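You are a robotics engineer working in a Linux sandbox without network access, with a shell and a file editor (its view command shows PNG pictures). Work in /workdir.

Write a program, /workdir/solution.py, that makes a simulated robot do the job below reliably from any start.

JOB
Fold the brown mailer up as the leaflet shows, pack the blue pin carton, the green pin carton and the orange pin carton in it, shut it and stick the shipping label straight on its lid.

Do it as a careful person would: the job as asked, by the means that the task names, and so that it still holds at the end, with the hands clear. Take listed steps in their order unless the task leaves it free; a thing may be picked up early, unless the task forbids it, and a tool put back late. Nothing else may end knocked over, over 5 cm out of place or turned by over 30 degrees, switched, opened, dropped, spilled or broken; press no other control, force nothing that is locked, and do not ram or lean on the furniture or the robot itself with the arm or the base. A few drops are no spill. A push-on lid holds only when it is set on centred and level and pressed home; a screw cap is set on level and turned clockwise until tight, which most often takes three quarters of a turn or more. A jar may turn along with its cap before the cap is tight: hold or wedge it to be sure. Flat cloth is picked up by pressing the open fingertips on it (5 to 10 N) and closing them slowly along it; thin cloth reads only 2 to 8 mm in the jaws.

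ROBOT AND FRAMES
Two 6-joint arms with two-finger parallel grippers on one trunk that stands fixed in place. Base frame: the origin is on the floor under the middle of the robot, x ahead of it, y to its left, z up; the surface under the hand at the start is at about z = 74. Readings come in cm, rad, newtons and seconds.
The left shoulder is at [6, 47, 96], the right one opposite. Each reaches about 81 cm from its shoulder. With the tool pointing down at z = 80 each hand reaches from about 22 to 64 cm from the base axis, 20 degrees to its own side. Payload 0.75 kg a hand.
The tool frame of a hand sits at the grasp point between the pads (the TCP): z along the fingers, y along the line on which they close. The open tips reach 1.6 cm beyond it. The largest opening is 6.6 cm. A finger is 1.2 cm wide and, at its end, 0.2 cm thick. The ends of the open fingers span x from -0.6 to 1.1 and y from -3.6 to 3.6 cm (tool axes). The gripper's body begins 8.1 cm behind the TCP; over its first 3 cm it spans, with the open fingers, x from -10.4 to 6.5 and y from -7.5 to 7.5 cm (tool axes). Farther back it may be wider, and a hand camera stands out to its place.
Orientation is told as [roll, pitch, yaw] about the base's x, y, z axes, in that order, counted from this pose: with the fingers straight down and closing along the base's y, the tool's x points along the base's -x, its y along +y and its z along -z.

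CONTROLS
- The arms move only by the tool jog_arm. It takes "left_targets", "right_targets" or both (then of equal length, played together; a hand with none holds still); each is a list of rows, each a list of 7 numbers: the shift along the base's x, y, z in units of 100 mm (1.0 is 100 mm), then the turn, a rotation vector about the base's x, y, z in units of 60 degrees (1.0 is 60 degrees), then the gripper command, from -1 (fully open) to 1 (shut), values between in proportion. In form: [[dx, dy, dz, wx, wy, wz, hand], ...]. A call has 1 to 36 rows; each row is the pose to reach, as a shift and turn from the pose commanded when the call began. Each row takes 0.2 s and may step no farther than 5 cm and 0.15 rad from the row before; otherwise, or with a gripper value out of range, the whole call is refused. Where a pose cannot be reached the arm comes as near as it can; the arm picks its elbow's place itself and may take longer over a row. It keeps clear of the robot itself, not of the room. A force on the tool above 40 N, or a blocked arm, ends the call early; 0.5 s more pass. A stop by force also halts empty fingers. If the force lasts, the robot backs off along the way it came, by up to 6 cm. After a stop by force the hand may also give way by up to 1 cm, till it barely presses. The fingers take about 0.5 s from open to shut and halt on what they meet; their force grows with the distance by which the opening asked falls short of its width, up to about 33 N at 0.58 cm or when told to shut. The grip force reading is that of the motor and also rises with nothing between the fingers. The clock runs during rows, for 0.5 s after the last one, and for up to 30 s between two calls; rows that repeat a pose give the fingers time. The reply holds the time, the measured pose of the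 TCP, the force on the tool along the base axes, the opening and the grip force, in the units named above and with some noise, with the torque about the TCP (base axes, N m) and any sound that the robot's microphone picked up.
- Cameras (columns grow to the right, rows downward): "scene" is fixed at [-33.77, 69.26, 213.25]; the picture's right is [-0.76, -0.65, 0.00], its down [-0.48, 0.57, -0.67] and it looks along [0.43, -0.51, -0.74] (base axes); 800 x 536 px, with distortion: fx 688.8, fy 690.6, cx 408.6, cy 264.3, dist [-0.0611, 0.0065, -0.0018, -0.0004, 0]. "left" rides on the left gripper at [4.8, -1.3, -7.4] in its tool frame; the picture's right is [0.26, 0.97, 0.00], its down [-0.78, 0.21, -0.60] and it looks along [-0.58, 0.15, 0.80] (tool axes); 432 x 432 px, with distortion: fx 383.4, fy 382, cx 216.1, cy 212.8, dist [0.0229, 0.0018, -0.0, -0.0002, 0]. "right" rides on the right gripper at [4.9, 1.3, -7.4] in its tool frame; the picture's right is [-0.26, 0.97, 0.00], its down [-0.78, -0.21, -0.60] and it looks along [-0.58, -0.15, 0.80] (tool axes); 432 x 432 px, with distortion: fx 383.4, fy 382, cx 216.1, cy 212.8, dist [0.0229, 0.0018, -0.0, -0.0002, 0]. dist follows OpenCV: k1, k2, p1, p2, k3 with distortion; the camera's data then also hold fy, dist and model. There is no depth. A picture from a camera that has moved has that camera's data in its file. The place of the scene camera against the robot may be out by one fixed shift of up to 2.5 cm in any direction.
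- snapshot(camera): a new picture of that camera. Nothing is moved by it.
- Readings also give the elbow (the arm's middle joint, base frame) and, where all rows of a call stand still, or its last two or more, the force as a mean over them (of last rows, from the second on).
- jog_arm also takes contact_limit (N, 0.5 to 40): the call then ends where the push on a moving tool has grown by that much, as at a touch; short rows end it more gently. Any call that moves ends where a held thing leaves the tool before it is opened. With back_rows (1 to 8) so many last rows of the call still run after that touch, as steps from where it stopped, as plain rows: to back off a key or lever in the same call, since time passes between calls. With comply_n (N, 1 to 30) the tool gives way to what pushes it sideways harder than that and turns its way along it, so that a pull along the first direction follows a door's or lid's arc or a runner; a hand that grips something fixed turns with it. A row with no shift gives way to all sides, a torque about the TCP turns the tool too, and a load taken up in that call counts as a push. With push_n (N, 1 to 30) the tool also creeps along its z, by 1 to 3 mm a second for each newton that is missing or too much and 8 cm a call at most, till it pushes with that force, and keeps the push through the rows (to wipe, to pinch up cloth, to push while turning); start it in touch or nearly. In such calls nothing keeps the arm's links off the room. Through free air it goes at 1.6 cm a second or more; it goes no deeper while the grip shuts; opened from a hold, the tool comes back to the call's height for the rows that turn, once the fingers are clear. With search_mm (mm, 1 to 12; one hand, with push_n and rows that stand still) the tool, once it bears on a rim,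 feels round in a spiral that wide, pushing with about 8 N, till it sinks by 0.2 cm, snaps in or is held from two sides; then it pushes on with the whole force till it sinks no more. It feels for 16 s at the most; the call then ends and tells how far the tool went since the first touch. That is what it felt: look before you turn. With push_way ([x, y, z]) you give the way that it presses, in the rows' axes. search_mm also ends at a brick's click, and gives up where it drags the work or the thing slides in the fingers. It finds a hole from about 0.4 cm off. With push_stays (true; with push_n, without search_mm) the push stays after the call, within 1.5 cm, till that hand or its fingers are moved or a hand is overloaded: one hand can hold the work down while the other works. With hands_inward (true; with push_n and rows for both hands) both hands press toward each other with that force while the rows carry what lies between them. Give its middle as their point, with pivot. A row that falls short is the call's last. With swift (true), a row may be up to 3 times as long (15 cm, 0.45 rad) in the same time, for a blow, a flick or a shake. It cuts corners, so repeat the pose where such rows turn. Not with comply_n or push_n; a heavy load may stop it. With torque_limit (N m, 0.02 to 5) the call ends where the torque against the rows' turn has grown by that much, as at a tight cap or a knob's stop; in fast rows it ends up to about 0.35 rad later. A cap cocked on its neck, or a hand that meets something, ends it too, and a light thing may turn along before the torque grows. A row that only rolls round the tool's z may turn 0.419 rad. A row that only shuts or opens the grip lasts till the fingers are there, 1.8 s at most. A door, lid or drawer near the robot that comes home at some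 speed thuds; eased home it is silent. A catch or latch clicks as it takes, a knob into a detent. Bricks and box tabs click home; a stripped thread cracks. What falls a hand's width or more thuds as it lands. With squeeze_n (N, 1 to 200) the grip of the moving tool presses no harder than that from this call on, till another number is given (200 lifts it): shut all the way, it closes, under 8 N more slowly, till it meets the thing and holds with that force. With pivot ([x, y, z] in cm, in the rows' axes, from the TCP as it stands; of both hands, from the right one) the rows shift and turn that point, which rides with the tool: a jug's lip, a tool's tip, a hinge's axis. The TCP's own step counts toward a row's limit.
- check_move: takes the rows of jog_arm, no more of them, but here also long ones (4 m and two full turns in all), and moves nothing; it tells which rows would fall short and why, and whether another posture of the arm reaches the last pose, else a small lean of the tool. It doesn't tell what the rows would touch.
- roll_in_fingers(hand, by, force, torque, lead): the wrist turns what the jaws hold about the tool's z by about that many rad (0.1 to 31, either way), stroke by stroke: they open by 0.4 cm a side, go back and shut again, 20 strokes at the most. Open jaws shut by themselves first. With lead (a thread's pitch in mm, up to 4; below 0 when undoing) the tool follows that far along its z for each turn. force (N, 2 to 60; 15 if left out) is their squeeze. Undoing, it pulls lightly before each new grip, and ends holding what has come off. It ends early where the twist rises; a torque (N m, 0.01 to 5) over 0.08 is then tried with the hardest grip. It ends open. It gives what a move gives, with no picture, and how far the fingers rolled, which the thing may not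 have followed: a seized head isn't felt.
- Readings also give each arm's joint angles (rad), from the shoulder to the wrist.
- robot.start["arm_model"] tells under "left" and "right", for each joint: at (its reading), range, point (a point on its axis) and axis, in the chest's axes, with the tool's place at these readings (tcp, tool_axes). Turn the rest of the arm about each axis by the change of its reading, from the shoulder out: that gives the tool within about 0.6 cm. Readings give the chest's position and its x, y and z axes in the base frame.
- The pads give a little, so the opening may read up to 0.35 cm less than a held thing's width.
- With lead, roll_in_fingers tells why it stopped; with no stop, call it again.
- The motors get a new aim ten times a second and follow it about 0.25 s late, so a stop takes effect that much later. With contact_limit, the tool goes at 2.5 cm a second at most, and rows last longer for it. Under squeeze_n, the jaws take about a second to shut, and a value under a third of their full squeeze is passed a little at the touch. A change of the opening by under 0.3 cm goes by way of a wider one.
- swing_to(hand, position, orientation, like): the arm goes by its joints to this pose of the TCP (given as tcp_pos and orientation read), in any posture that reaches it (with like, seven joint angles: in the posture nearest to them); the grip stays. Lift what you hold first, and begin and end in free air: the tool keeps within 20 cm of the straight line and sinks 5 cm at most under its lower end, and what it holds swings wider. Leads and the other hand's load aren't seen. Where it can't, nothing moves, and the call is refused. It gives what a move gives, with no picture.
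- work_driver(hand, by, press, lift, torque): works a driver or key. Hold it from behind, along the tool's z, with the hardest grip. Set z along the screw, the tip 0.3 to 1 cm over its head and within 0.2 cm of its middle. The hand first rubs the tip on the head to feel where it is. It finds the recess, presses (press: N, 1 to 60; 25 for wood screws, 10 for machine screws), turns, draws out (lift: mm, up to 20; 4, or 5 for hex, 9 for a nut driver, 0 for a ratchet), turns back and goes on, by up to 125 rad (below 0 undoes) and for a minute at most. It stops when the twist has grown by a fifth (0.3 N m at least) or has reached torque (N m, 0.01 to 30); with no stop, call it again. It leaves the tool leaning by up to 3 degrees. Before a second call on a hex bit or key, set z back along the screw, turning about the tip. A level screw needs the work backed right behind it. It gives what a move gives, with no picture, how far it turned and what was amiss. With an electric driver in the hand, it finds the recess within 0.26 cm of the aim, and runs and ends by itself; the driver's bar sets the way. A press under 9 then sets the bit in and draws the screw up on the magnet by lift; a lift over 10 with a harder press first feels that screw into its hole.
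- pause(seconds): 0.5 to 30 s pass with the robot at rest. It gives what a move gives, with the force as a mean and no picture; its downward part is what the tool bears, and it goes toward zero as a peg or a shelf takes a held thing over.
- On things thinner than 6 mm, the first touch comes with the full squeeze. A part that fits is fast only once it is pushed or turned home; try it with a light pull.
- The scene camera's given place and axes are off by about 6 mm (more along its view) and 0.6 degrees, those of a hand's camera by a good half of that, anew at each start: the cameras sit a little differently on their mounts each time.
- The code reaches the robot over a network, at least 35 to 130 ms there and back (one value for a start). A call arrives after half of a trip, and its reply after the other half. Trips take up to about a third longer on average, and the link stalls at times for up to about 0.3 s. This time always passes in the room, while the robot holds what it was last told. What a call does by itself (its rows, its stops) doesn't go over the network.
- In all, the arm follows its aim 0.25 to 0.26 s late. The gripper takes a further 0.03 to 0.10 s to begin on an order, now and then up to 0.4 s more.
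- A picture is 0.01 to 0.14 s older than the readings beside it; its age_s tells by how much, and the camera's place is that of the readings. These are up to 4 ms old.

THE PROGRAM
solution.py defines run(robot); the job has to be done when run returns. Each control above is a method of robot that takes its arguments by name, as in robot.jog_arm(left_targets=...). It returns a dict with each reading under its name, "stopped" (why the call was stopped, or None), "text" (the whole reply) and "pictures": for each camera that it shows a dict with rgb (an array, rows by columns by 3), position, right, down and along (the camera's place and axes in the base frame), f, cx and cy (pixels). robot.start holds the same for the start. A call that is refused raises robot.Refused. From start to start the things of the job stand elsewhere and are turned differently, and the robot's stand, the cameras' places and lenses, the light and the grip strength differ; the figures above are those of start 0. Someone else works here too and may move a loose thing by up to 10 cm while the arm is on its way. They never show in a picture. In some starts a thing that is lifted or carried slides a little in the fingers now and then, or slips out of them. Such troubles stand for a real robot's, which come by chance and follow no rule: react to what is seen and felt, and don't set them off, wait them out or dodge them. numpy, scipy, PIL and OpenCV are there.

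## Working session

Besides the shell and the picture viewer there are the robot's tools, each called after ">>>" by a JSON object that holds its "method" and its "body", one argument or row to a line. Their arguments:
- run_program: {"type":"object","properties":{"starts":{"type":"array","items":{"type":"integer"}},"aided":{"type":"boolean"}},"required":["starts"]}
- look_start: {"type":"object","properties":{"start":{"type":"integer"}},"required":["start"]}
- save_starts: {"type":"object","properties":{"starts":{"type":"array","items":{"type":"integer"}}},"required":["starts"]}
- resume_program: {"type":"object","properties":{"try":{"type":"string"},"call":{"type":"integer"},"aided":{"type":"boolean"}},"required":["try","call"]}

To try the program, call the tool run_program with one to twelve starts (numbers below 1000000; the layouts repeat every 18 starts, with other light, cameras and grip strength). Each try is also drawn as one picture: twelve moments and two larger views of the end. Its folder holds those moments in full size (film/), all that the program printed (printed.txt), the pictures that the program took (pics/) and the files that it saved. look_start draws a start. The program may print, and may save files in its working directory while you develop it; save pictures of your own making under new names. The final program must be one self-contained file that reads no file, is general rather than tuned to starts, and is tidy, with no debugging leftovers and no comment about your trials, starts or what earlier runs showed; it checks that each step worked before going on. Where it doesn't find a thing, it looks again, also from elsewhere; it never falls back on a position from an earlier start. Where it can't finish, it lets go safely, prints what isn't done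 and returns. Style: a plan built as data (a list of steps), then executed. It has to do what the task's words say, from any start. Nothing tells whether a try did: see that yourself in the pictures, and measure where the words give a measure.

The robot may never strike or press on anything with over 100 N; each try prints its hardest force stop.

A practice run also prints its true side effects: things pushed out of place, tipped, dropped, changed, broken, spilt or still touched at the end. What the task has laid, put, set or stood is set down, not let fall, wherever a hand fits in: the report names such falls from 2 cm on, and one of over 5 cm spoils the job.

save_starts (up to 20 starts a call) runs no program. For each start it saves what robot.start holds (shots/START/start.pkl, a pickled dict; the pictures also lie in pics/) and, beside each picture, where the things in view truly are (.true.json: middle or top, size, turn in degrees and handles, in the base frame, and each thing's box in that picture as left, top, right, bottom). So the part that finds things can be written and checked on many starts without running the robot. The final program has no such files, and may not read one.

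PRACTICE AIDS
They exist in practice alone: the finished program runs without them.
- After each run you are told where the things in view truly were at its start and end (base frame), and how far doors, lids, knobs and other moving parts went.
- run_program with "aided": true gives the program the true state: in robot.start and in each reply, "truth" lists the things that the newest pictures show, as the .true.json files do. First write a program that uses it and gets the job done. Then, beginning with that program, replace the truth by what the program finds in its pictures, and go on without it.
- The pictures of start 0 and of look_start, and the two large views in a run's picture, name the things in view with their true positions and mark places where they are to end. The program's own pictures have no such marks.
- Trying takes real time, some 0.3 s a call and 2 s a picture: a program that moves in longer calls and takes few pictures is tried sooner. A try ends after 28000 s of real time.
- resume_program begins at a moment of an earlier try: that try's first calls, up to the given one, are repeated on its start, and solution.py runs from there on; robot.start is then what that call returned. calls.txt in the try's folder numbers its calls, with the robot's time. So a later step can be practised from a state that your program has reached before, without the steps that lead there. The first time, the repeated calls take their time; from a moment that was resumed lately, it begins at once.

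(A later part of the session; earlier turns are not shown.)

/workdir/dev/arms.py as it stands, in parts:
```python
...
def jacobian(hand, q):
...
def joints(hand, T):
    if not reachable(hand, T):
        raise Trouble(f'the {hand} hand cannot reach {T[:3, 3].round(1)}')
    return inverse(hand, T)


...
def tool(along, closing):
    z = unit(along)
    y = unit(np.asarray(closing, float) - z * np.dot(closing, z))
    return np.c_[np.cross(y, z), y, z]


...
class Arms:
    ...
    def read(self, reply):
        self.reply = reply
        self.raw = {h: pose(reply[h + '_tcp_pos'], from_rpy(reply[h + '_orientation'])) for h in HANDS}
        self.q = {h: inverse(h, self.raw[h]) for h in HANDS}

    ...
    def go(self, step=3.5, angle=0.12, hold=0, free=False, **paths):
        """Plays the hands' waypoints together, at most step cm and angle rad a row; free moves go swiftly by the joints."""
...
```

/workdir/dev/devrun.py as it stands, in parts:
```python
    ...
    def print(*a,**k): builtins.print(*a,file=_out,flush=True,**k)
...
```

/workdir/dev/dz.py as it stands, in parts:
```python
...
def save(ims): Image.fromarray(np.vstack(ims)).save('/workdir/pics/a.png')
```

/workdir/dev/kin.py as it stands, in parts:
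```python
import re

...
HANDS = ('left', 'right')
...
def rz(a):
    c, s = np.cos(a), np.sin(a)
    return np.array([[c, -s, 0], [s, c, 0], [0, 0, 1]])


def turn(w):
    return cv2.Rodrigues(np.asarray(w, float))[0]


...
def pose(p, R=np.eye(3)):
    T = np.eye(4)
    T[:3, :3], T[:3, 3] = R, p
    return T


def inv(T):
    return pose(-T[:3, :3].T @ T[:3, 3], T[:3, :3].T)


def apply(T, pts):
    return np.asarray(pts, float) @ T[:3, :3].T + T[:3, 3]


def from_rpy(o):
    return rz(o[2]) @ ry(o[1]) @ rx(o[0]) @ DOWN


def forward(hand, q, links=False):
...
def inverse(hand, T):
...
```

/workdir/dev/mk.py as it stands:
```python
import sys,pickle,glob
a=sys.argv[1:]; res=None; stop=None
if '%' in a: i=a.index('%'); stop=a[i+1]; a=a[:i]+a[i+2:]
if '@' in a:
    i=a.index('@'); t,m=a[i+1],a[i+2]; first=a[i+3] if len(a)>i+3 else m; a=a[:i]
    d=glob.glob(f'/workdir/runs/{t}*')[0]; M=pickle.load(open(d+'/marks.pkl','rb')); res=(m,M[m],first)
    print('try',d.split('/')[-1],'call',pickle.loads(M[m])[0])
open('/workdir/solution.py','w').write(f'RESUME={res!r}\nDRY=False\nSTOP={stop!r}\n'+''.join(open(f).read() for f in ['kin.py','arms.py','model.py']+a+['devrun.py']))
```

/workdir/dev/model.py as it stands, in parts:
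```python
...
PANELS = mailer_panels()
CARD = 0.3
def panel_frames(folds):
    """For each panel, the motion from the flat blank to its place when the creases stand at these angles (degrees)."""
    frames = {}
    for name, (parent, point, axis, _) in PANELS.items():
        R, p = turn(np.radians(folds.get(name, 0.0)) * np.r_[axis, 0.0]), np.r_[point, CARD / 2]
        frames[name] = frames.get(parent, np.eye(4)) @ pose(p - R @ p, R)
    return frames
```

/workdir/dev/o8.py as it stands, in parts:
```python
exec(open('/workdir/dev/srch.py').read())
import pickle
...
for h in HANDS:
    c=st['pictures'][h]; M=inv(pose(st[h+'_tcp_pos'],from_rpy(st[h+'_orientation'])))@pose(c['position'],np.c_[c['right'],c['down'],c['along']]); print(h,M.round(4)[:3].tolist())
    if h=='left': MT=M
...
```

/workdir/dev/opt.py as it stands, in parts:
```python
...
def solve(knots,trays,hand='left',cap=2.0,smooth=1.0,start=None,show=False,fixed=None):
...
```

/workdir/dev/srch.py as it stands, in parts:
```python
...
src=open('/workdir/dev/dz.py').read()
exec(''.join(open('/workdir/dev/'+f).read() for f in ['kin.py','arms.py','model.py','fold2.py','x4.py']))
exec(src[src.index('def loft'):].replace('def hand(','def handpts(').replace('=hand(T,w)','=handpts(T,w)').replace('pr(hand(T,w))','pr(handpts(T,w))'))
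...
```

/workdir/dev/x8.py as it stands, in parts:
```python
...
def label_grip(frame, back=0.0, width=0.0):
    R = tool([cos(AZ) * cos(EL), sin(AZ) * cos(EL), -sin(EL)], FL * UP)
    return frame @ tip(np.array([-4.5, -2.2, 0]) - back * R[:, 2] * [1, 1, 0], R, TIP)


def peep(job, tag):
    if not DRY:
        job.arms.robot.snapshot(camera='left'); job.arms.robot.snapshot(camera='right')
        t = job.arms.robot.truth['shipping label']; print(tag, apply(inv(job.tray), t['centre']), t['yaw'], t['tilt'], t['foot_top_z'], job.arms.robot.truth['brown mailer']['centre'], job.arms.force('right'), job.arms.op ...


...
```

View /workdir/pics/a.png

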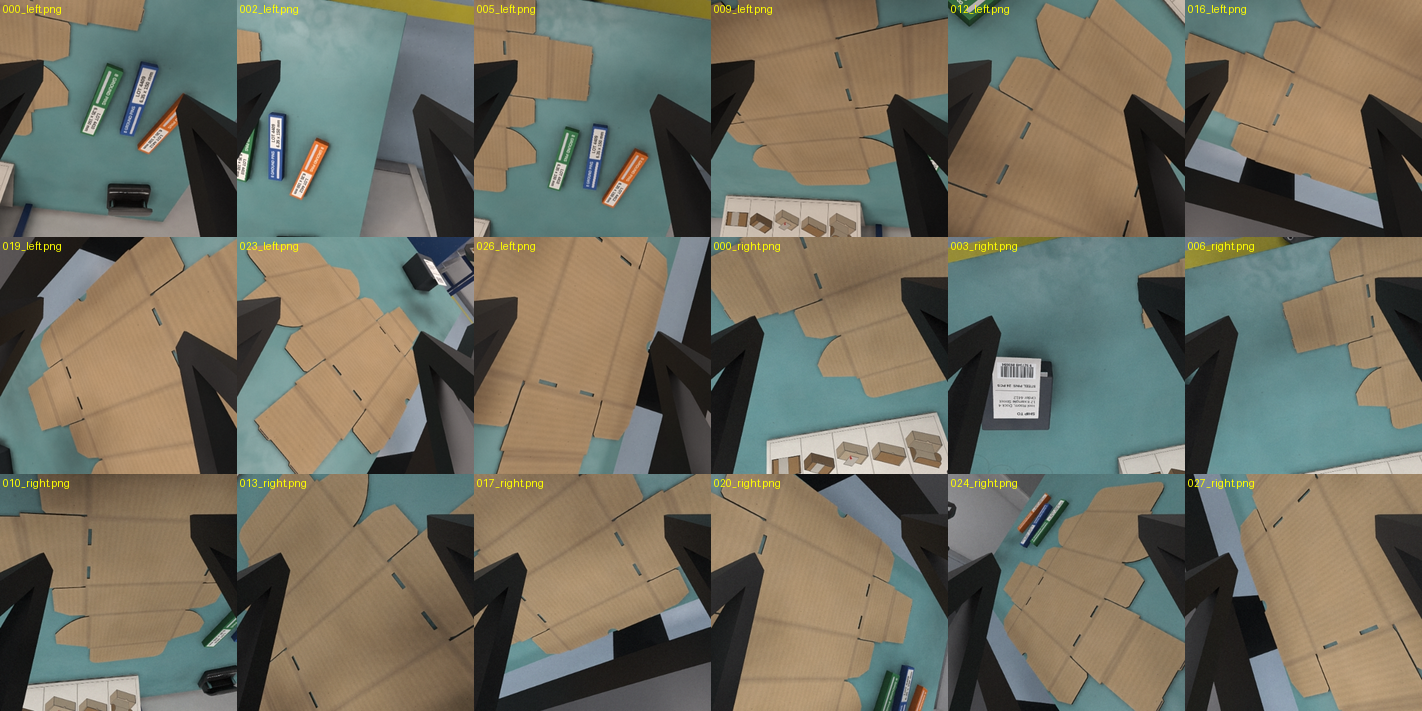

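```bash
cd /workdir/dev; cat > see.py <<'EOF'


def ramp(x, low, high):
    return np.clip((x - low) / (high - low), 0, 1)


def sample(image, xy):
    xy = xy.astype(np.float32)
    return cv2.remap(image, xy[..., 0], xy[..., 1], cv2.INTER_LINEAR, borderMode=cv2.BORDER_CONSTANT)


class Camera:
    """A hand's camera, with what has been learnt about its mount, its colours and the zero points of its arm's joints."""

    def __init__(self, hand, start):
        self.hand, self.lens = hand, start['pictures'][hand]
        self.mount = inv(pose(start[hand + '_tcp_pos'], from_rpy(start[hand + '_orientation']))) @ self.told(self.lens)
        self.error, self.gain = np.zeros(12), np.ones(3, np.float32)

    @staticmethod
    def told(data):
        return pose(data['position'], Rot.from_matrix(np.c_[data['right'], data['down'], data['along']]).as_matrix())

    def balance(self, pictures):
        """Takes out the colour cast, going by the table top."""
        pixels = np.concatenate([p.rgb[::4, ::4].reshape(-1, 3) for p in pictures]).astype(np.float32)
        red, green, blue = pixels.T
        table = pixels[(green > 55) & (red < 0.8 * green) & (np.abs(blue / (green + 1) - 0.97) < 0.17)]
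        if len(table) > 500:
            self.gain = (np.array([90, 142, 140]) / np.median(table, 0)).astype(np.float32)


class Picture:
    def __init__(self, camera, data):
        self.camera, self.rgb, self.play = camera, data['rgb'], np.zeros(6)
        self.q = inverse(camera.hand, camera.told(data) @ inv(camera.mount))
        self.place()

    def place(self):
        camera = self.camera
        self.tool = forward(camera.hand, self.q + camera.error[:6] + self.play)
        self.pose = self.tool @ camera.mount @ pose(camera.error[6:9], turn(camera.error[9:]))

    @cached_property
    def colour(self):
        return cv2.GaussianBlur(self.rgb.astype(np.float32), (0, 0), 0.8) * self.camera.gain

    @cached_property
    def layers(self):
        """Per pixel: is it card, is it plainly something else (the dark arms are neither), and its log brightness."""
        red, green, blue = np.moveaxis(np.log(self.colour + 6), -1, 0)
        card = ramp(red - blue, 0.2, 0.36) * ramp(red - blue, 1.1, 0.95) * ramp(red - green, 0.5, 0.4)
        other = (1 - card) * np.maximum(ramp(green, 4.4, 4.7), ramp(green - red, 0.14, 0.26) * ramp(green, 3.5, 3.9))
        return np.dstack([card, other, green]).astype(np.float32)

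    def project(self, points):
        lens, local = self.camera.lens, apply(inv(self.pose), points)
        x, y = np.moveaxis(np.clip(local[..., :2] / np.maximum(local[..., 2:], 1e-3), -2, 2), -1, 0)
        k1, k2, p1, p2, k3 = lens['dist']
        r = x * x + y * y
        d = 1 + r * (k1 + r * (k2 + r * k3))
        return np.stack([lens['f'] * (x * d + 2 * p1 * x * y + p2 * (r + 2 * x * x)) + lens['cx'],
                         lens['fy'] * (y * d + p1 * (r + 2 * y * y) + 2 * p2 * x * y) + lens['cy']], -1)

    def slope(self, points, normals):
        """How many pixels each point's image moves along its normal for each cm that the point moves."""
        local = apply(inv(self.pose), points)
        inward = -(normals * local[:, :2]).sum(1) / local[:, 2]
        return self.camera.lens['f'] / local[:, 2:] * np.c_[normals, inward] @ self.pose[:3, :3].T

    def twists(self):
        """The motions of the camera for each of its errors, as rows of spin and of speed at the origin."""
        J = jacobian(self.camera.hand, self.q + self.camera.error[:6])
        axes, eye = self.pose[:3, :3].T, self.pose[:3, 3]
        return np.r_[np.c_[J[3:].T, 100 * J[:3].T + np.cross(self.tool[:3, 3], J[3:].T)], np.c_[0 * axes, axes], np.c_[axes, np.cross(eye, axes)]]


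def outline_samples(spacing=0.6):
    """Points along the panels' edges in the flat blank, with their outward normals and their panels' numbers."""
    rows = []
    for number, (_, _, _, outline) in enumerate(PANELS.values()):
        corners = np.array(outline)
        for a, b in zip(corners, np.roll(corners, -1, 0)):
            length = np.linalg.norm(b - a)
            normal = np.array([b[1] - a[1], a[0] - b[0]]) / length
            normal *= np.sign(normal @ (a - corners.mean(0)))
            count = int(length / spacing)
            rows += [[*(a + (b - a) * (i + 0.5) / count), CARD / 2, *normal, 0, number] for i in range(count if length > 1 else 0)]
    rows = np.array(rows)
    return rows[:, :3], rows[:, 3:6], rows[:, 6].astype(int)


def half_planes(outline):
    corners = np.array(outline)
    sides = np.roll(corners, -1, 0) - corners
    normals = np.c_[sides[:, 1], -sides[:, 0]] / np.linalg.norm(sides, axis=1)[:, None]
    normals *= np.sign((normals * (corners - corners.mean(0))).sum(1))[:, None]
    return normals, (normals * corners).sum(1)


EDGE, OUTWARD, OWNER = outline_samples()
BOUNDS = [half_planes(panel[3]) for panel in PANELS.values()]
NAMES = list(PANELS)


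def lineage(name):
    return [] if name is None else [name] + lineage(PANELS[name][0])


CARRIES = np.array([[crease in lineage(name) for crease in NAMES] for name in NAMES], float)


def first_hit(frames, eye, points, margin=0.0):
    """For the rays from the eye through the points: the nearest panel met (or -1) and how far beyond the point."""
    rays = points - eye
    nearest, panel = np.full(len(points), np.inf), np.full(len(points), -1)
    for number, (frame, (normals, limits)) in enumerate(zip(frames, BOUNDS)):
        start, along = apply(inv(frame), eye), rays @ frame[:3, :3]
        t = (CARD / 2 - start[2]) / (along[:, 2] + 1e-12)
        hit = (t > 0) & (t < nearest) & ((start[:2] + t[:, None] * along[:, :2]) @ normals.T < limits + margin).all(1)
        nearest[hit], panel[hit] = t[hit], number
    return panel, (nearest - 1) * np.linalg.norm(rays, axis=1)


def find_steps(picture, pixels, normals, reach, rim):
    """Seeks each edge along its normal: on the rim card gives way to something else, within it the shade changes."""
    half, pitch = 4, max(reach / 14, 0.6)
    steps = pitch * np.arange(-int(reach / pitch) - half, int(reach / pitch) + half + 1)
    profile = sample(picture.layers, pixels[:, None] + steps[:, None] * normals[:, None])
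    sums = np.cumsum(np.pad(profile, ((0, 0), (1, 0), (0, 0))), 1)
    means = (sums[:, half:] - sums[:, :-half]) / half
    inside, outside, shifts = means[:, :-half - 1], means[:, half + 1:], steps[half:-half]
    beyond = np.maximum(outside[..., 1], np.pad(outside[:, 3:, 1], ((0, 0), (0, 3)), 'edge'))
    shade = np.abs(inside[..., 2] - outside[..., 2]) * np.minimum(inside[..., 0], outside[..., 0])
    strength = np.where(rim[:, None], np.maximum(inside[..., 0] - outside[..., 0], 0) * beyond, np.tanh(shade / 0.25))
    best = np.argmax(strength * (1 - 0.35 * (shifts / reach) ** 2), 1)
    near = strength ** 4 * (np.abs(shifts - shifts[best][:, None]) < 2.5 * pitch) + 1e-12
    clear = (profile[:, len(steps) // 2 - 6:len(steps) // 2 + 7, :2].sum(-1) > 0.5).mean(1) > 0.7
    return near @ shifts / near.sum(1), strength[np.arange(len(best)), best], clear


def edge_terms(picture, frames, reach, inner):
    """The model's edges that the picture can show: their points, panels, image normals, misfits (pixels) and weights."""
    eye, owners = picture.pose[:3, 3], frames[OWNER]
    points = np.einsum('nij,nj->ni', owners[:, :3, :3], EDGE) + owners[:, :3, 3]
    outward, face = np.einsum('nij,nj->ni', owners[:, :3, :3], OUTWARD), owners[:, :3, 2]
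    across = np.cross(np.cross(outward, face), points - eye)
    across *= (np.sign((across * outward).sum(1)) / np.linalg.norm(across, axis=1))[:, None]
    shown = points + CARD / 2 * np.sign((across * face).sum(1))[:, None] * face
    pixels = picture.project(shown)
    keep = ((pixels > 4) & (pixels < 427)).all(1) & (first_hit(frames, eye, points, 0.1)[1] > -0.7) & ((across * outward).sum(1) > 0.1)
    behind = first_hit(frames, eye, points + 0.5 * across)[0]
    rim = behind < 0
    keep &= rim | inner & (np.abs((frames[behind, :3, 2] * face).sum(1)) < 0.93)
    if not keep.any():
        return None
    shown, pixels, rim = shown[keep], pixels[keep], rim[keep]
    tangent = picture.project(shown + 0.1 * np.cross(outward, face)[keep]) - pixels
    normals = np.c_[tangent[:, 1], -tangent[:, 0]] / np.linalg.norm(tangent, axis=1)[:, None]
    normals *= np.sign((normals * (picture.project(shown + 0.1 * across[keep]) - pixels)).sum(1))[:, None]
    misfit, strength, clear = find_steps(picture, pixels, normals, reach, rim)
    return shown, OWNER[keep], normals, misfit, ramp(strength, 0.25, 0.6) * np.where(rim, 1, 0.5), clear & rim


Fit = namedtuple('Fit', 'tray folds spread matched share')


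def fit_mailer(pictures, tray, folds, loose, reaches=(24, 16, 10, 6, 4, 3), leeway=2.0, calibrate=False):
    """Fits the mailer's pose and creases to the pictures; loose gives the doubt in each crease (degrees).

    With calibrate, the errors of the arms and cameras are fitted along with it."""
    angles = np.radians([folds.get(name, 0.0) for name in NAMES])
    doubt = np.r_[leeway, leeway, 0.08, 0.004, 0.004, leeway / 20, np.radians([loose.get(name, 1.0) if name != 'base' else 1e-3 for name in NAMES])]
    size = len(doubt)
    doubt = np.r_[doubt, np.tile(CAMERA_DOUBT if calibrate else np.full(12, 1e-6), 2), np.tile(PLAY_DOUBT, len(pictures))]
    cameras = {p.camera.hand: p.camera for p in pictures}
    state, start = np.zeros(len(doubt)), tray
    errors = {hand: slice(size + 12 * i, size + 12 * i + 12) for i, hand in enumerate(HANDS)}
    plays = [slice(size + 24 + 6 * i, size + 30 + 6 * i) for i in range(len(pictures))]
    for hand, camera in cameras.items():
        state[errors[hand]] = camera.error * calibrate
    for reach in (*reaches, None):
        tray = pose(start[:3, 3] + state[:3], turn(state[3:6]) @ start[:3, :3])
        folds = dict(zip(NAMES, np.degrees(angles + state[6:size])))
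        for hand, camera in cameras.items():
            camera.error = state[errors[hand]].copy() if calibrate else camera.error
        for picture, play in zip(pictures, plays):
            picture.play = state[play].copy()
            picture.place()
        if reach is None:
            spread = dict(zip(('x', 'y', 'z', 'roll', 'pitch', 'yaw', *NAMES), np.sqrt(np.diag(np.linalg.inv(H))) * np.r_[1, 1, 1, np.full(len(state) - 3, 57.3)]))
            return Fit(tray, folds, spread, matched, matched / max(open_to_view, 1))
        frames = tray @ np.array(list(panel_frames(folds).values()))
        spins = np.r_[np.zeros((3, 3)), np.eye(3), [F[:3, :3] @ np.r_[p[2], 0] for F, p in zip(frames, PANELS.values())]]
        pivots = np.r_[[tray[:3, 3]] * 6, [apply(F, [*p[1], CARD / 2]) for F, p in zip(frames, PANELS.values())]]
        twists = np.c_[spins, np.cross(pivots, spins) + np.eye(size, 3)]
        blocks, matched, open_to_view = [], 0, 0
        for picture, play in zip(pictures, plays):
            terms = edge_terms(picture, frames, reach, reach < 12)
            if terms is None:
                continue
            points, owners, normals, misfit, weight, clear = terms
            slope = picture.slope(points, normals)
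            wrench = np.c_[np.cross(points, slope), slope]
            J = np.zeros((len(points), len(state)))
            J[:, :size] = wrench @ twists.T * np.c_[np.ones((len(points), 6)), CARRIES[owners]]
            J[:, errors[picture.camera.hand]] = -wrench @ picture.twists().T
            J[:, play] = J[:, errors[picture.camera.hand]][:, :6]
            blocks.append((J, misfit, weight))
            matched, open_to_view = matched + (clear & (weight > 0.5) & (np.abs(misfit) < 2.5)).sum(), open_to_view + clear.sum()
        J, misfit, weight = map(np.concatenate, zip(*blocks)) if blocks else (np.zeros((1, len(state))), np.zeros(1), np.zeros(1))
        change, scale = np.zeros(len(state)), max(reach / 4, 1.2)
        for widen in (2.5, 1.5, 1, 1):
            w = weight / (1 + ((misfit - J @ change) / (widen * scale)) ** 2) ** 2 / (2.5 * scale) ** 2
            H = J.T @ (J * w[:, None]) + np.diag(doubt ** -2.0)
            change = np.linalg.solve(H, J.T @ (w * misfit) - state / doubt ** 2)
        state += change


CAMERA_DOUBT = np.r_[np.radians([1.2, 1.2, 1.5, 2.0, 2.0, 2.0]), [0.2] * 3, [0.005] * 3]
PLAY_DOUBT = np.radians([0.15, 0.15, 0.15, 0.3, 0.3, 0.3])


def mosaic(pictures, corner, shape, pitch, height, layer):
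    """The pictures' layers laid out on a level plane, rows along x and columns along y: one array for each picture."""
    x, y = np.meshgrid(corner[0] + pitch * np.arange(shape[0]), corner[1] + pitch * np.arange(shape[1]), indexing='ij')
    return [sample(layer(p), p.project(np.dstack([x, y, np.full(shape, height)]))) for p in pictures]


def search_mailer(pictures, folds, middle, span, yaws):
    """The pose, within span of the middle, at which the mailer's outline best covers the card in the pictures."""
    pitch, half = 0.7, 50
    size = 2 * (half + int(span / pitch)) + 1
    corner = np.asarray(middle[:2]) - pitch * (size // 2)
    views = mosaic(pictures, corner, (size, size), pitch, TABLE + CARD, lambda p: p.layers[..., 0] - p.layers[..., 1])
    frames, best = panel_frames(folds), []
    for yaw in yaws:
        total = 0
        for picture, seen in zip(pictures, views):
            shape, eye = np.zeros((2 * half + 1,) * 2, np.float32), picture.pose[:3, 3] - [*middle[:2], TABLE]
            for name, frame in frames.items():
                corners = apply(frame, np.c_[PANELS[name][3], np.zeros(len(PANELS[name][3]))]) @ rz(np.radians(yaw)).T
                cast = eye[:2] + (corners[:, :2] - eye[:2]) * eye[2] / np.maximum(eye[2] - corners[:, 2:], 1)
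                cv2.fillConvexPoly(shape, np.round(cast[:, ::-1] / pitch + half).astype(np.int32), 1)
            total = total + cv2.matchTemplate(seen, shape, cv2.TM_CCORR)
        best.append((total.max(), yaw, *np.unravel_index(total.argmax(), total.shape)))
    _, yaw, i, j = max(best)
    return pose([*(corner + pitch * (half + np.array([i, j]))), TABLE], rz(np.radians(yaw)))
EOF
sed -i 's/^import re$/import re\nfrom collections import namedtuple\nfrom functools import cached_property/' kin.py
cat > vlib.py <<'EOF'
import pickle,glob,time,sys
from PIL import Image
TABLE=74.0
exec(''.join(open('/workdir/dev/'+f).read() for f in ['kin.py','arms.py','model.py','see.py']))
np.set_printoptions(precision=2,suppress=True,linewidth=220)
def overlay(p,fit,reach=4):
    im=np.clip(p.colour,0,255).astype(np.uint8).copy(); fr=fit.tray@np.array(list(panel_frames(fit.folds).values())); t=edge_terms(p,fr,reach,True)
    if t is not None:
        for P,m,w in zip(p.project(t[0]),t[3],t[4]): cv2.circle(im,tuple(int(round(v)) for v in P),1,(0,255,0) if w>0.55 and abs(m)<2.5 else (0,128,255) if w>0.25 and abs(m)<2.5 else (255,0,0),-1)
    return im
def sheet(ims,cols=4,scale=0.8,out='/workdir/pics/a.png'):
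    ims=[cv2.resize(i,None,fx=scale,fy=scale,interpolation=cv2.INTER_AREA) for i in ims]; ims+=[ims[0]*0]*(-len(ims)%cols)
    Image.fromarray(np.vstack([np.hstack(ims[i:i+cols]) for i in range(0,len(ims),cols)])).save(out)
def yaw_of(T): return np.degrees(np.arctan2(T[1,0],T[0,0]))
EOF
cat > v1.py <<'EOF'
exec(open('/workdir/dev/vlib.py').read())
for d in sorted(glob.glob('/workdir/runs/068*')):
    log=pickle.load(open(d+'/log.pkl','rb')); st=log[0][2]; cams={h:Camera(h,st) for h in HANDS}
    pics=[Picture(cams[h],st['pictures'][h]) for h in HANDS]+[Picture(cams[k['camera']],r['pictures'][k['camera']]) for n,k,r in log if n=='snapshot' and k['camera']!='scene']
    for h in HANDS: cams[h].balance([p for p in pics if p.camera.hand==h])
    m=[t for t in st['truth'] if t['name']=='brown mailer'][0]; t=time.time()
    B=search_mailer(pics,{},(31,-2),20,range(-42,43,4)); t1=time.time()-t
    f=fit_mailer(pics,B,{},{n:0.1 for n in NAMES},(48,40,32,24,16,10,6,4,3,3),leeway=4,calibrate=True)
    print(d[-7:],'true',m['centre'],m['yaw']+90,'coarse',B[:2,3],yaw_of(B).round(),'fit',f.tray[:3,3],yaw_of(f.tray).round(1),f.matched,round(f.share,2),round(t1,1),round(time.time()-t,1))
    for h in HANDS: print('  ',h,cams[h].gain,np.degrees(cams[h].error[:6]),cams[h].error[6:9],np.degrees(cams[h].error[9:]),'play',np.degrees(np.std([p.play for p in pics if p.camera.hand==h],0)))
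    if d.endswith(sys.argv[1]): sheet([overlay(p,f) for p in pics],6,0.6)
EOF
python3 v1.py start17
```

```text
start13 true [28.0, 8.6, 74.1] 8.0 coarse [27.5  9.9] 6.0 fit [28.13  8.88 73.96] 7.9 1236 0.74 0.9 1.8
   left [1.06 1.19 1.21] [ 0.1  -0.36  0.25 -0.38 -0.48  6.02] [-0.01  0.1  -0.13] [-0.11  0.09 -0.08] play [0.03 0.01 0.02 0.12 0.09 0.06]
   right [1.01 1.13 1.13] [-0.35 -0.87  0.63 -0.33  0.23 -0.46] [ 0.    0.1  -0.46] [ 0.14 -0.16 -0.13] play [0.06 0.03 0.03 0.13 0.11 0.07]
start17 true [26.1, 10.9, 74.1] 32.0 coarse [24. 12.] 34.0 fit [26.6  10.76 74.  ] 31.5 1287 0.83 0.7 1.5
   left [0.94 1.09 1.14] [-0.23 -0.71  0.61  0.77 -2.55 -0.31] [ 0.18  0.21 -0.05] [-0.3   0.19  0.11] play [0.02 0.02 0.02 0.07 0.07 0.04]
   right [0.99 1.17 1.24] [ 1.04 -0.27  0.25 -3.74 -1.52 -1.85] [ 0.18  0.04 -0.1 ] [ 0.03  0.05 -0.05] play [0.02 0.02 0.02 0.06 0.06 0.05]
_start3 true [29.8, -5.0, 74.1] 28.0 coarse [28.9 -7.6] 34.0 fit [29.75 -5.31 74.01] 27.7 1392 0.82 0.7 1.6
   left [0.9  1.04 1.09] [ 2.53 -0.05 -0.4  -5.09 -1.74 -2.31] [ 0.12  0.09 -0.  ] [0.05 0.11 0.11] play [0.02 0.02 0.02 0.08 0.05 0.06]
   right [0.87 0.99 1.04] [-2.41 -1.08  0.82  4.63  1.61  0.64] [ 0.   -0.1  -0.09] [-0.05  0.01  0.02] play [0.02 0.04 0.03 0.11 0.06 0.1 ]
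_start7 true [34.5, -1.0, 74.1] 2.0 coarse [34.5 -1.3] 2.0 fit [34.86 -0.93 74.03] 2.2 1772 0.83 0.7 1.7
   left [0.96 1.11 1.12] [ 0.   -0.23 -0.2  -0.38 -0.33 -1.02] [ 0.13 -0.2  -0.1 ] [0.03 0.25 0.18] play [0.04 0.03 0.02 0.12 0.07 0.04]
   right [0.95 1.07 1.04] [-0.64 -0.39 -0.07  2.55 -0.87  1.88] [0.03 0.36 0.1 ] [-0.52 -0.02  0.02] play [0.04 0.03 0.02 0.12 0.1  0.1 ]
```

View /workdir/pics/a.png

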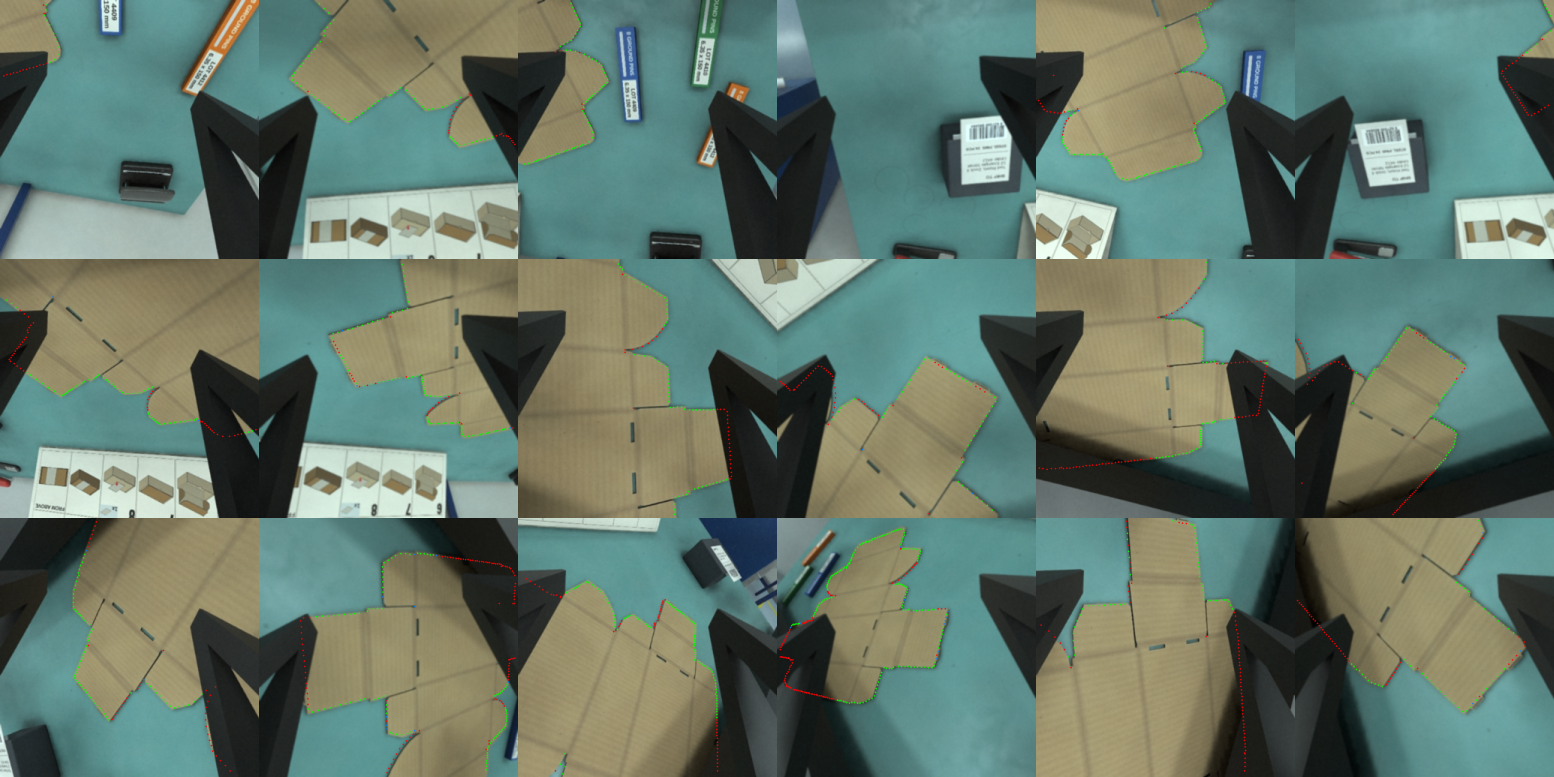

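```bash
cd /workdir/dev; cat > x9.py <<'EOF'


def nudge(job):
    arms = job.arms
    B = job.tray @ pose([0.1, 0, 7.5])
    arms.go(step=0.5, right=label_grip(B @ pose([0, -1.5, 1])))
    peep(job, 'right 1.5')
    arms.go(step=0.5, angle=0.05, right=label_grip(B @ pose([0, -1.5, 1], rz(0.15))))
    peep(job, 'turned 8.6')
    arms.go(step=0.5, angle=0.05, right=label_grip(B @ pose([0, 1.0, 1])))
    peep(job, 'left 1')
    arms.go(step=1, right=label_grip(B @ pose([0, 1.0, 9])))
    peep(job, 'up')


PLAN = PLAN + [(nudge,)]
EOF
python3 mk.py fold2.py x1.py x4.py x7.py x8.py x9.py @ 067 free_label nudge
cat > v2.py <<'EOF'
exec(open('/workdir/dev/vlib.py').read())
acc={}
for d in sorted(glob.glob('/workdir/runs/068*')):
    log=pickle.load(open(d+'/log.pkl','rb')); st=log[0][2]; cams={h:Camera(h,st) for h in HANDS}
    pics=[Picture(cams[h],st['pictures'][h]) for h in HANDS]+[Picture(cams[k['camera']],r['pictures'][k['camera']]) for n,k,r in log if n=='snapshot' and k['camera']!='scene']
    for h in HANDS: cams[h].balance([p for p in pics if p.camera.hand==h])
    B=search_mailer(pics,{},(31,-2),20,range(-42,43,4))
    f=fit_mailer(pics,B,{},{n:0.1 for n in NAMES},(48,40,32,24,16,10,6,4,3,3),leeway=4,calibrate=True)
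    fr=f.tray@np.array(list(panel_frames(f.folds).values()))
    for p in pics:
        t=edge_terms(p,fr,8,False)
        if t is None: continue
        L=apply(inv(f.tray),t[0]); sl=p.slope(t[0],t[2])
        for l,m,w,s in zip(L,t[3],t[4],sl):
            i=np.argmin(np.linalg.norm(EDGE[:,:2]-[l[0],abs(l[1])],axis=1))
            if w>0.9: acc.setdefault(i,[]).append(m/np.linalg.norm(s[:2]))
last=None
for i in sorted(acc):
    k=(OWNER[i],*OUTWARD[i].round(2))
    if k!=last: print('\n',NAMES[OWNER[i]],EDGE[i,:2],end=': ')
    last=k; print(f'{np.median(acc[i]):.2f}',end=' ')
EOF
python3 v2.py
```

```text
try 067_start7 call 269

 front [-12.65  10.52]: 0.21 0.05 
 front [-12.95   0.  ]: -1.02 -0.85 -0.03 -0.00 0.01 -0.00 0.00 0.01 -0.00 0.01 0.00 -0.00 0.02 0.01 0.00 -0.01 -0.00 -0.02 
 back [ 5.95 10.52]: 0.12 0.21 
 lid [13.26  9.65]: 0.23 0.83 0.28 0.01 
 lid [23.88  9.35]: 0.01 0.45 
 tuck [24.19  9.17]: -0.01 -0.07 -0.08 -0.08 -0.06 -0.07 -0.07 
 tuck [28.75  9.03]: 0.00 
 tuck [29.7   8.48]: 0.11 
 tuck [30.25  7.52]: 0.09 
 tuck [30.4   6.67]: 0.01 0.01 0.01 0.01 0.01 -0.00 0.01 0.01 0.01 0.02 0.02 0.03 
 left front ear [-12.72  10.85]: 0.00 0.01 0.02 0.01 
 left front ear [-12.38  13.69]: -0.03 -0.03 0.01 0.05 
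 left front ear [-10.85  15.73]: -0.02 -0.01 -0.01 -0.02 -0.01 -0.01 -0.01 -0.02 
 left back ear [ 6.65 15.73]: -0.02 -0.01 -0.01 -0.01 -0.01 -0.01 -0.02 -0.01 
 left back ear [11.33 15.44]: -0.03 -0.06 -0.12 -0.14 
 left back ear [12.58 13.04]: -0.11 -0.08 -0.11 -0.04 
 left wing [13.31 10.07]: -0.07 -0.18 
 left wing [13.65 11.55]: -0.25 -0.27 
 left wing [14.32 12.91]: -0.32 -0.32 
 left wing [15.32 14.14]: -0.30 -0.27 
 left wing [16.55 15.18]: -0.22 -0.18 -0.16 
 left wing [18.12 16.05]: -0.04 -0.01 -0.01 -0.01 -0.01 
 left wing [21.05 15.76]: -0.04 -0.03 -0.01 -0.00 0.01 0.02 0.03 0.04 0.03 0.03 0.06 
 left outer [-5.82 15.39]: 0.09 -0.08 -0.09 -0.09 -0.10 
 left outer [-5.51 18.13]: 0.11 0.11 
 left outer [ 5.82 17.83]: -0.19 -0.15 -0.15 -0.10 
 left top [-5.1  18.82]: 0.43 
 left inner [-5.36 19.14]: -0.07 -0.07 -0.06 -0.06 -0.06 -0.04 -0.06 -0.08 -0.09 -0.09 -0.10 
 left inner [-4.82 25.97]: -0.00 0.02 0.19 0.16 0.19 0.00 -0.03 -0.04 -0.03 -0.02 -0.01 0.04 0.17 0.17 0.17 -0.01 -0.04 
 left inner [ 5.13 25.64]: -0.24 -0.23 -0.18 -0.19 -0.13 -0.12 -0.12 -0.10 -0.10 -0.11 -0.10 
```

>>> {"method": "resume_program", "body": {
  "try": "067_start7",
  "call": 269,
  "aided": true
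}}

```text
start 7: the program ran to its end; ended at 473 s after 12 calls; force stops 0; side effects: po label is still touched; picture: runs/069_start7/film.png
truly, at the start (base frame, cm): brown mailer middle [34.5, -1.0, 74.1], turned -88.0 degrees; blue pin carton middle [51.0, 28.6, 74.8], turned -180.0 degrees; brown mailer inside top [34.9, -1.0, 74.3], turned -88.0 degrees; green pin carton middle [52.8, 21.8, 74.8], turned -9.0 degrees; orange pin carton middle [55.2, 35.8, 74.8], turned -17.0 degrees; shipping label middle [43.1, -52.7, 81.5], turned -108.0 degrees; brown mailer right outer wall middle [35.1, -15.5, 74.1], turned to -0.0 degrees (shut 90.0, open 0.0); brown mailer left inner wall middle [33.7, 21.4, 74.1], turned to 0.0 degrees (shut 90.0, open 0.0); brown mailer right front ear middle [25.8, -14.4, 74.1], turned to -0.0 degrees (shut 90.0, open 0.0); brown mailer left wall top middle [33.8, 17.5, 74.1], turned to 0.0 degrees (shut 90.0, open 0.0); brown mailer right wall top middle [35.2, -19.5, 74.1], turned to 0.0 degrees (shut 90.0, open 0.0); brown mailer front wall middle [25.2, -1.4, 74.1], turned to -0.0 degrees (shut 90.0, open 0.0); brown mailer right back ear middle [44.2, -13.7, 74.1], turned to 0.0 degrees (shut 90.0, open 0.0); brown mailer left outer wall middle [34.0, 13.5, 74.1], turned to -0.0 degrees (shut 90.0, open 0.0); brown mailer back wall middle [43.8, -0.7, 74.1], turned to -0.0 degrees (shut 90.0, open 0.0); brown mailer left back ear middle [43.2, 12.3, 74.1], turned to 0.0 degrees (shut 90.0, open 0.0)
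truly, at the end (base frame, cm): shipping label middle [39.2, 2.0, 87.7], turned -91.0 degrees; brown mailer left wall top middle [40.3, 12.8, 81.5], turned to 81.7 degrees (shut 90.0, open 0.0); brown mailer left lid wing middle [40.5, 12.0, 78.5], turned to 89.2 degrees (shut 90.0, open 0.0); brown mailer left outer wall middle [40.4, 13.1, 77.8], turned to 89.7 degrees (shut 90.0, open 0.0); brown mailer left inner wall middle [40.3, 12.4, 78.0], turned to 97.7 degrees (shut 90.0, open 0.0); brown mailer left front ear middle [36.8, 13.1, 77.9], turned to 89.9 degrees (shut 90.0, open 0.0); brown mailer lid middle [39.5, 2.3, 81.2], turned to 91.3 degrees (shut 90.0, open 0.0); brown mailer right wall top middle [38.6, -8.2, 81.5], turned to 81.0 degrees (shut 90.0, open 0.0); brown mailer front wall middle [33.4, 2.8, 77.7], turned to 82.8 degrees (shut 90.0, open 0.0); brown mailer tuck flap middle [34.1, 2.8, 77.7], turned to 88.2 degrees (shut 90.0, open 0.0); brown mailer right front ear middle [35.0, -7.8, 77.9], turned to 89.9 degrees (shut 90.0, open 0.0); brown mailer right inner wall middle [38.6, -7.8, 78.0], turned to 98.4 degrees (shut 90.0, open 0.0); brown mailer right outer wall middle [38.6, -8.5, 77.8], turned to 89.7 degrees (shut 90.0, open 0.0); brown mailer back wall middle [45.0, 1.8, 77.8], turned to 91.0 degrees (shut 90.0, open 0.0); hole punch lever middle [80.5, 34.9, 79.8], turned to -0.0 degrees (shut 0.0, open 16.0)
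truly, parts that move: brown mailer right outer wall turns from 90 (shut) to 0 (open) degrees: -0 at the start, -0 to 89.7 on the way, 89.7 at the end; brown mailer left inner wall turns from 90 (shut) to 0 (open) degrees: 0 at the start, 0 to 97.7 on the way, 97.7 at the end; brown mailer right front ear turns from 90 (shut) to 0 (open) degrees: -0 at the start, -0 to 89.9 on the way, 89.9 at the end; brown mailer left wall top turns from 90 (shut) to 0 (open) degrees: 0 at the start, 0 to 81.7 on the way, 81.7 at the end; brown mailer right wall top turns from 90 (shut) to 0 (open) degrees: 0 at the start, 0 to 81 on the way, 81 at the end; brown mailer front wall turns from 90 (shut) to 0 (open) degrees: -0 at the start, -0 to 82.8 on the way, 82.8 at the end; brown mailer right back ear turns from 90 (shut) to 0 (open) degrees: 0 at the start, 0 to 0 on the way, 0 at the end; brown mailer left outer wall turns from 90 (shut) to 0 (open) degrees: -0 at the start, -0 to 89.7 on the way, 89.7 at the end
```

```bash
cd /workdir; D=$(ls -d runs/* | tail -1); cat $D/out.txt | cut -c1-200
```

```text
== nudge call 269 t 465.3
right 1.5 [-0.02 -2.01  8.4 ] -95.0 7 [81.3, 83.4] [39.5, 2.3, 74.1] [ 1.3  3.3 -3.6] 0.0
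turned 8.6 [-0.25 -1.73  8.4 ] -86.0 7 [81.3, 83.5] [39.5, 2.3, 74.1] [-1.9 -1.6  2.2] 0.0
left 1 [-0.05  0.6   8.5 ] -94.0 9 [81.3, 83.7] [39.5, 2.3, 74.1] [-1.5 -2.9  1.7] 0.0
up [-0.27 -0.33 13.7 ] -91.0 39 [84.2, 91.2] [39.5, 2.3, 74.1] [-0.7 -0.7 -3.7] 0.0
== end call 281 t 472.9
```

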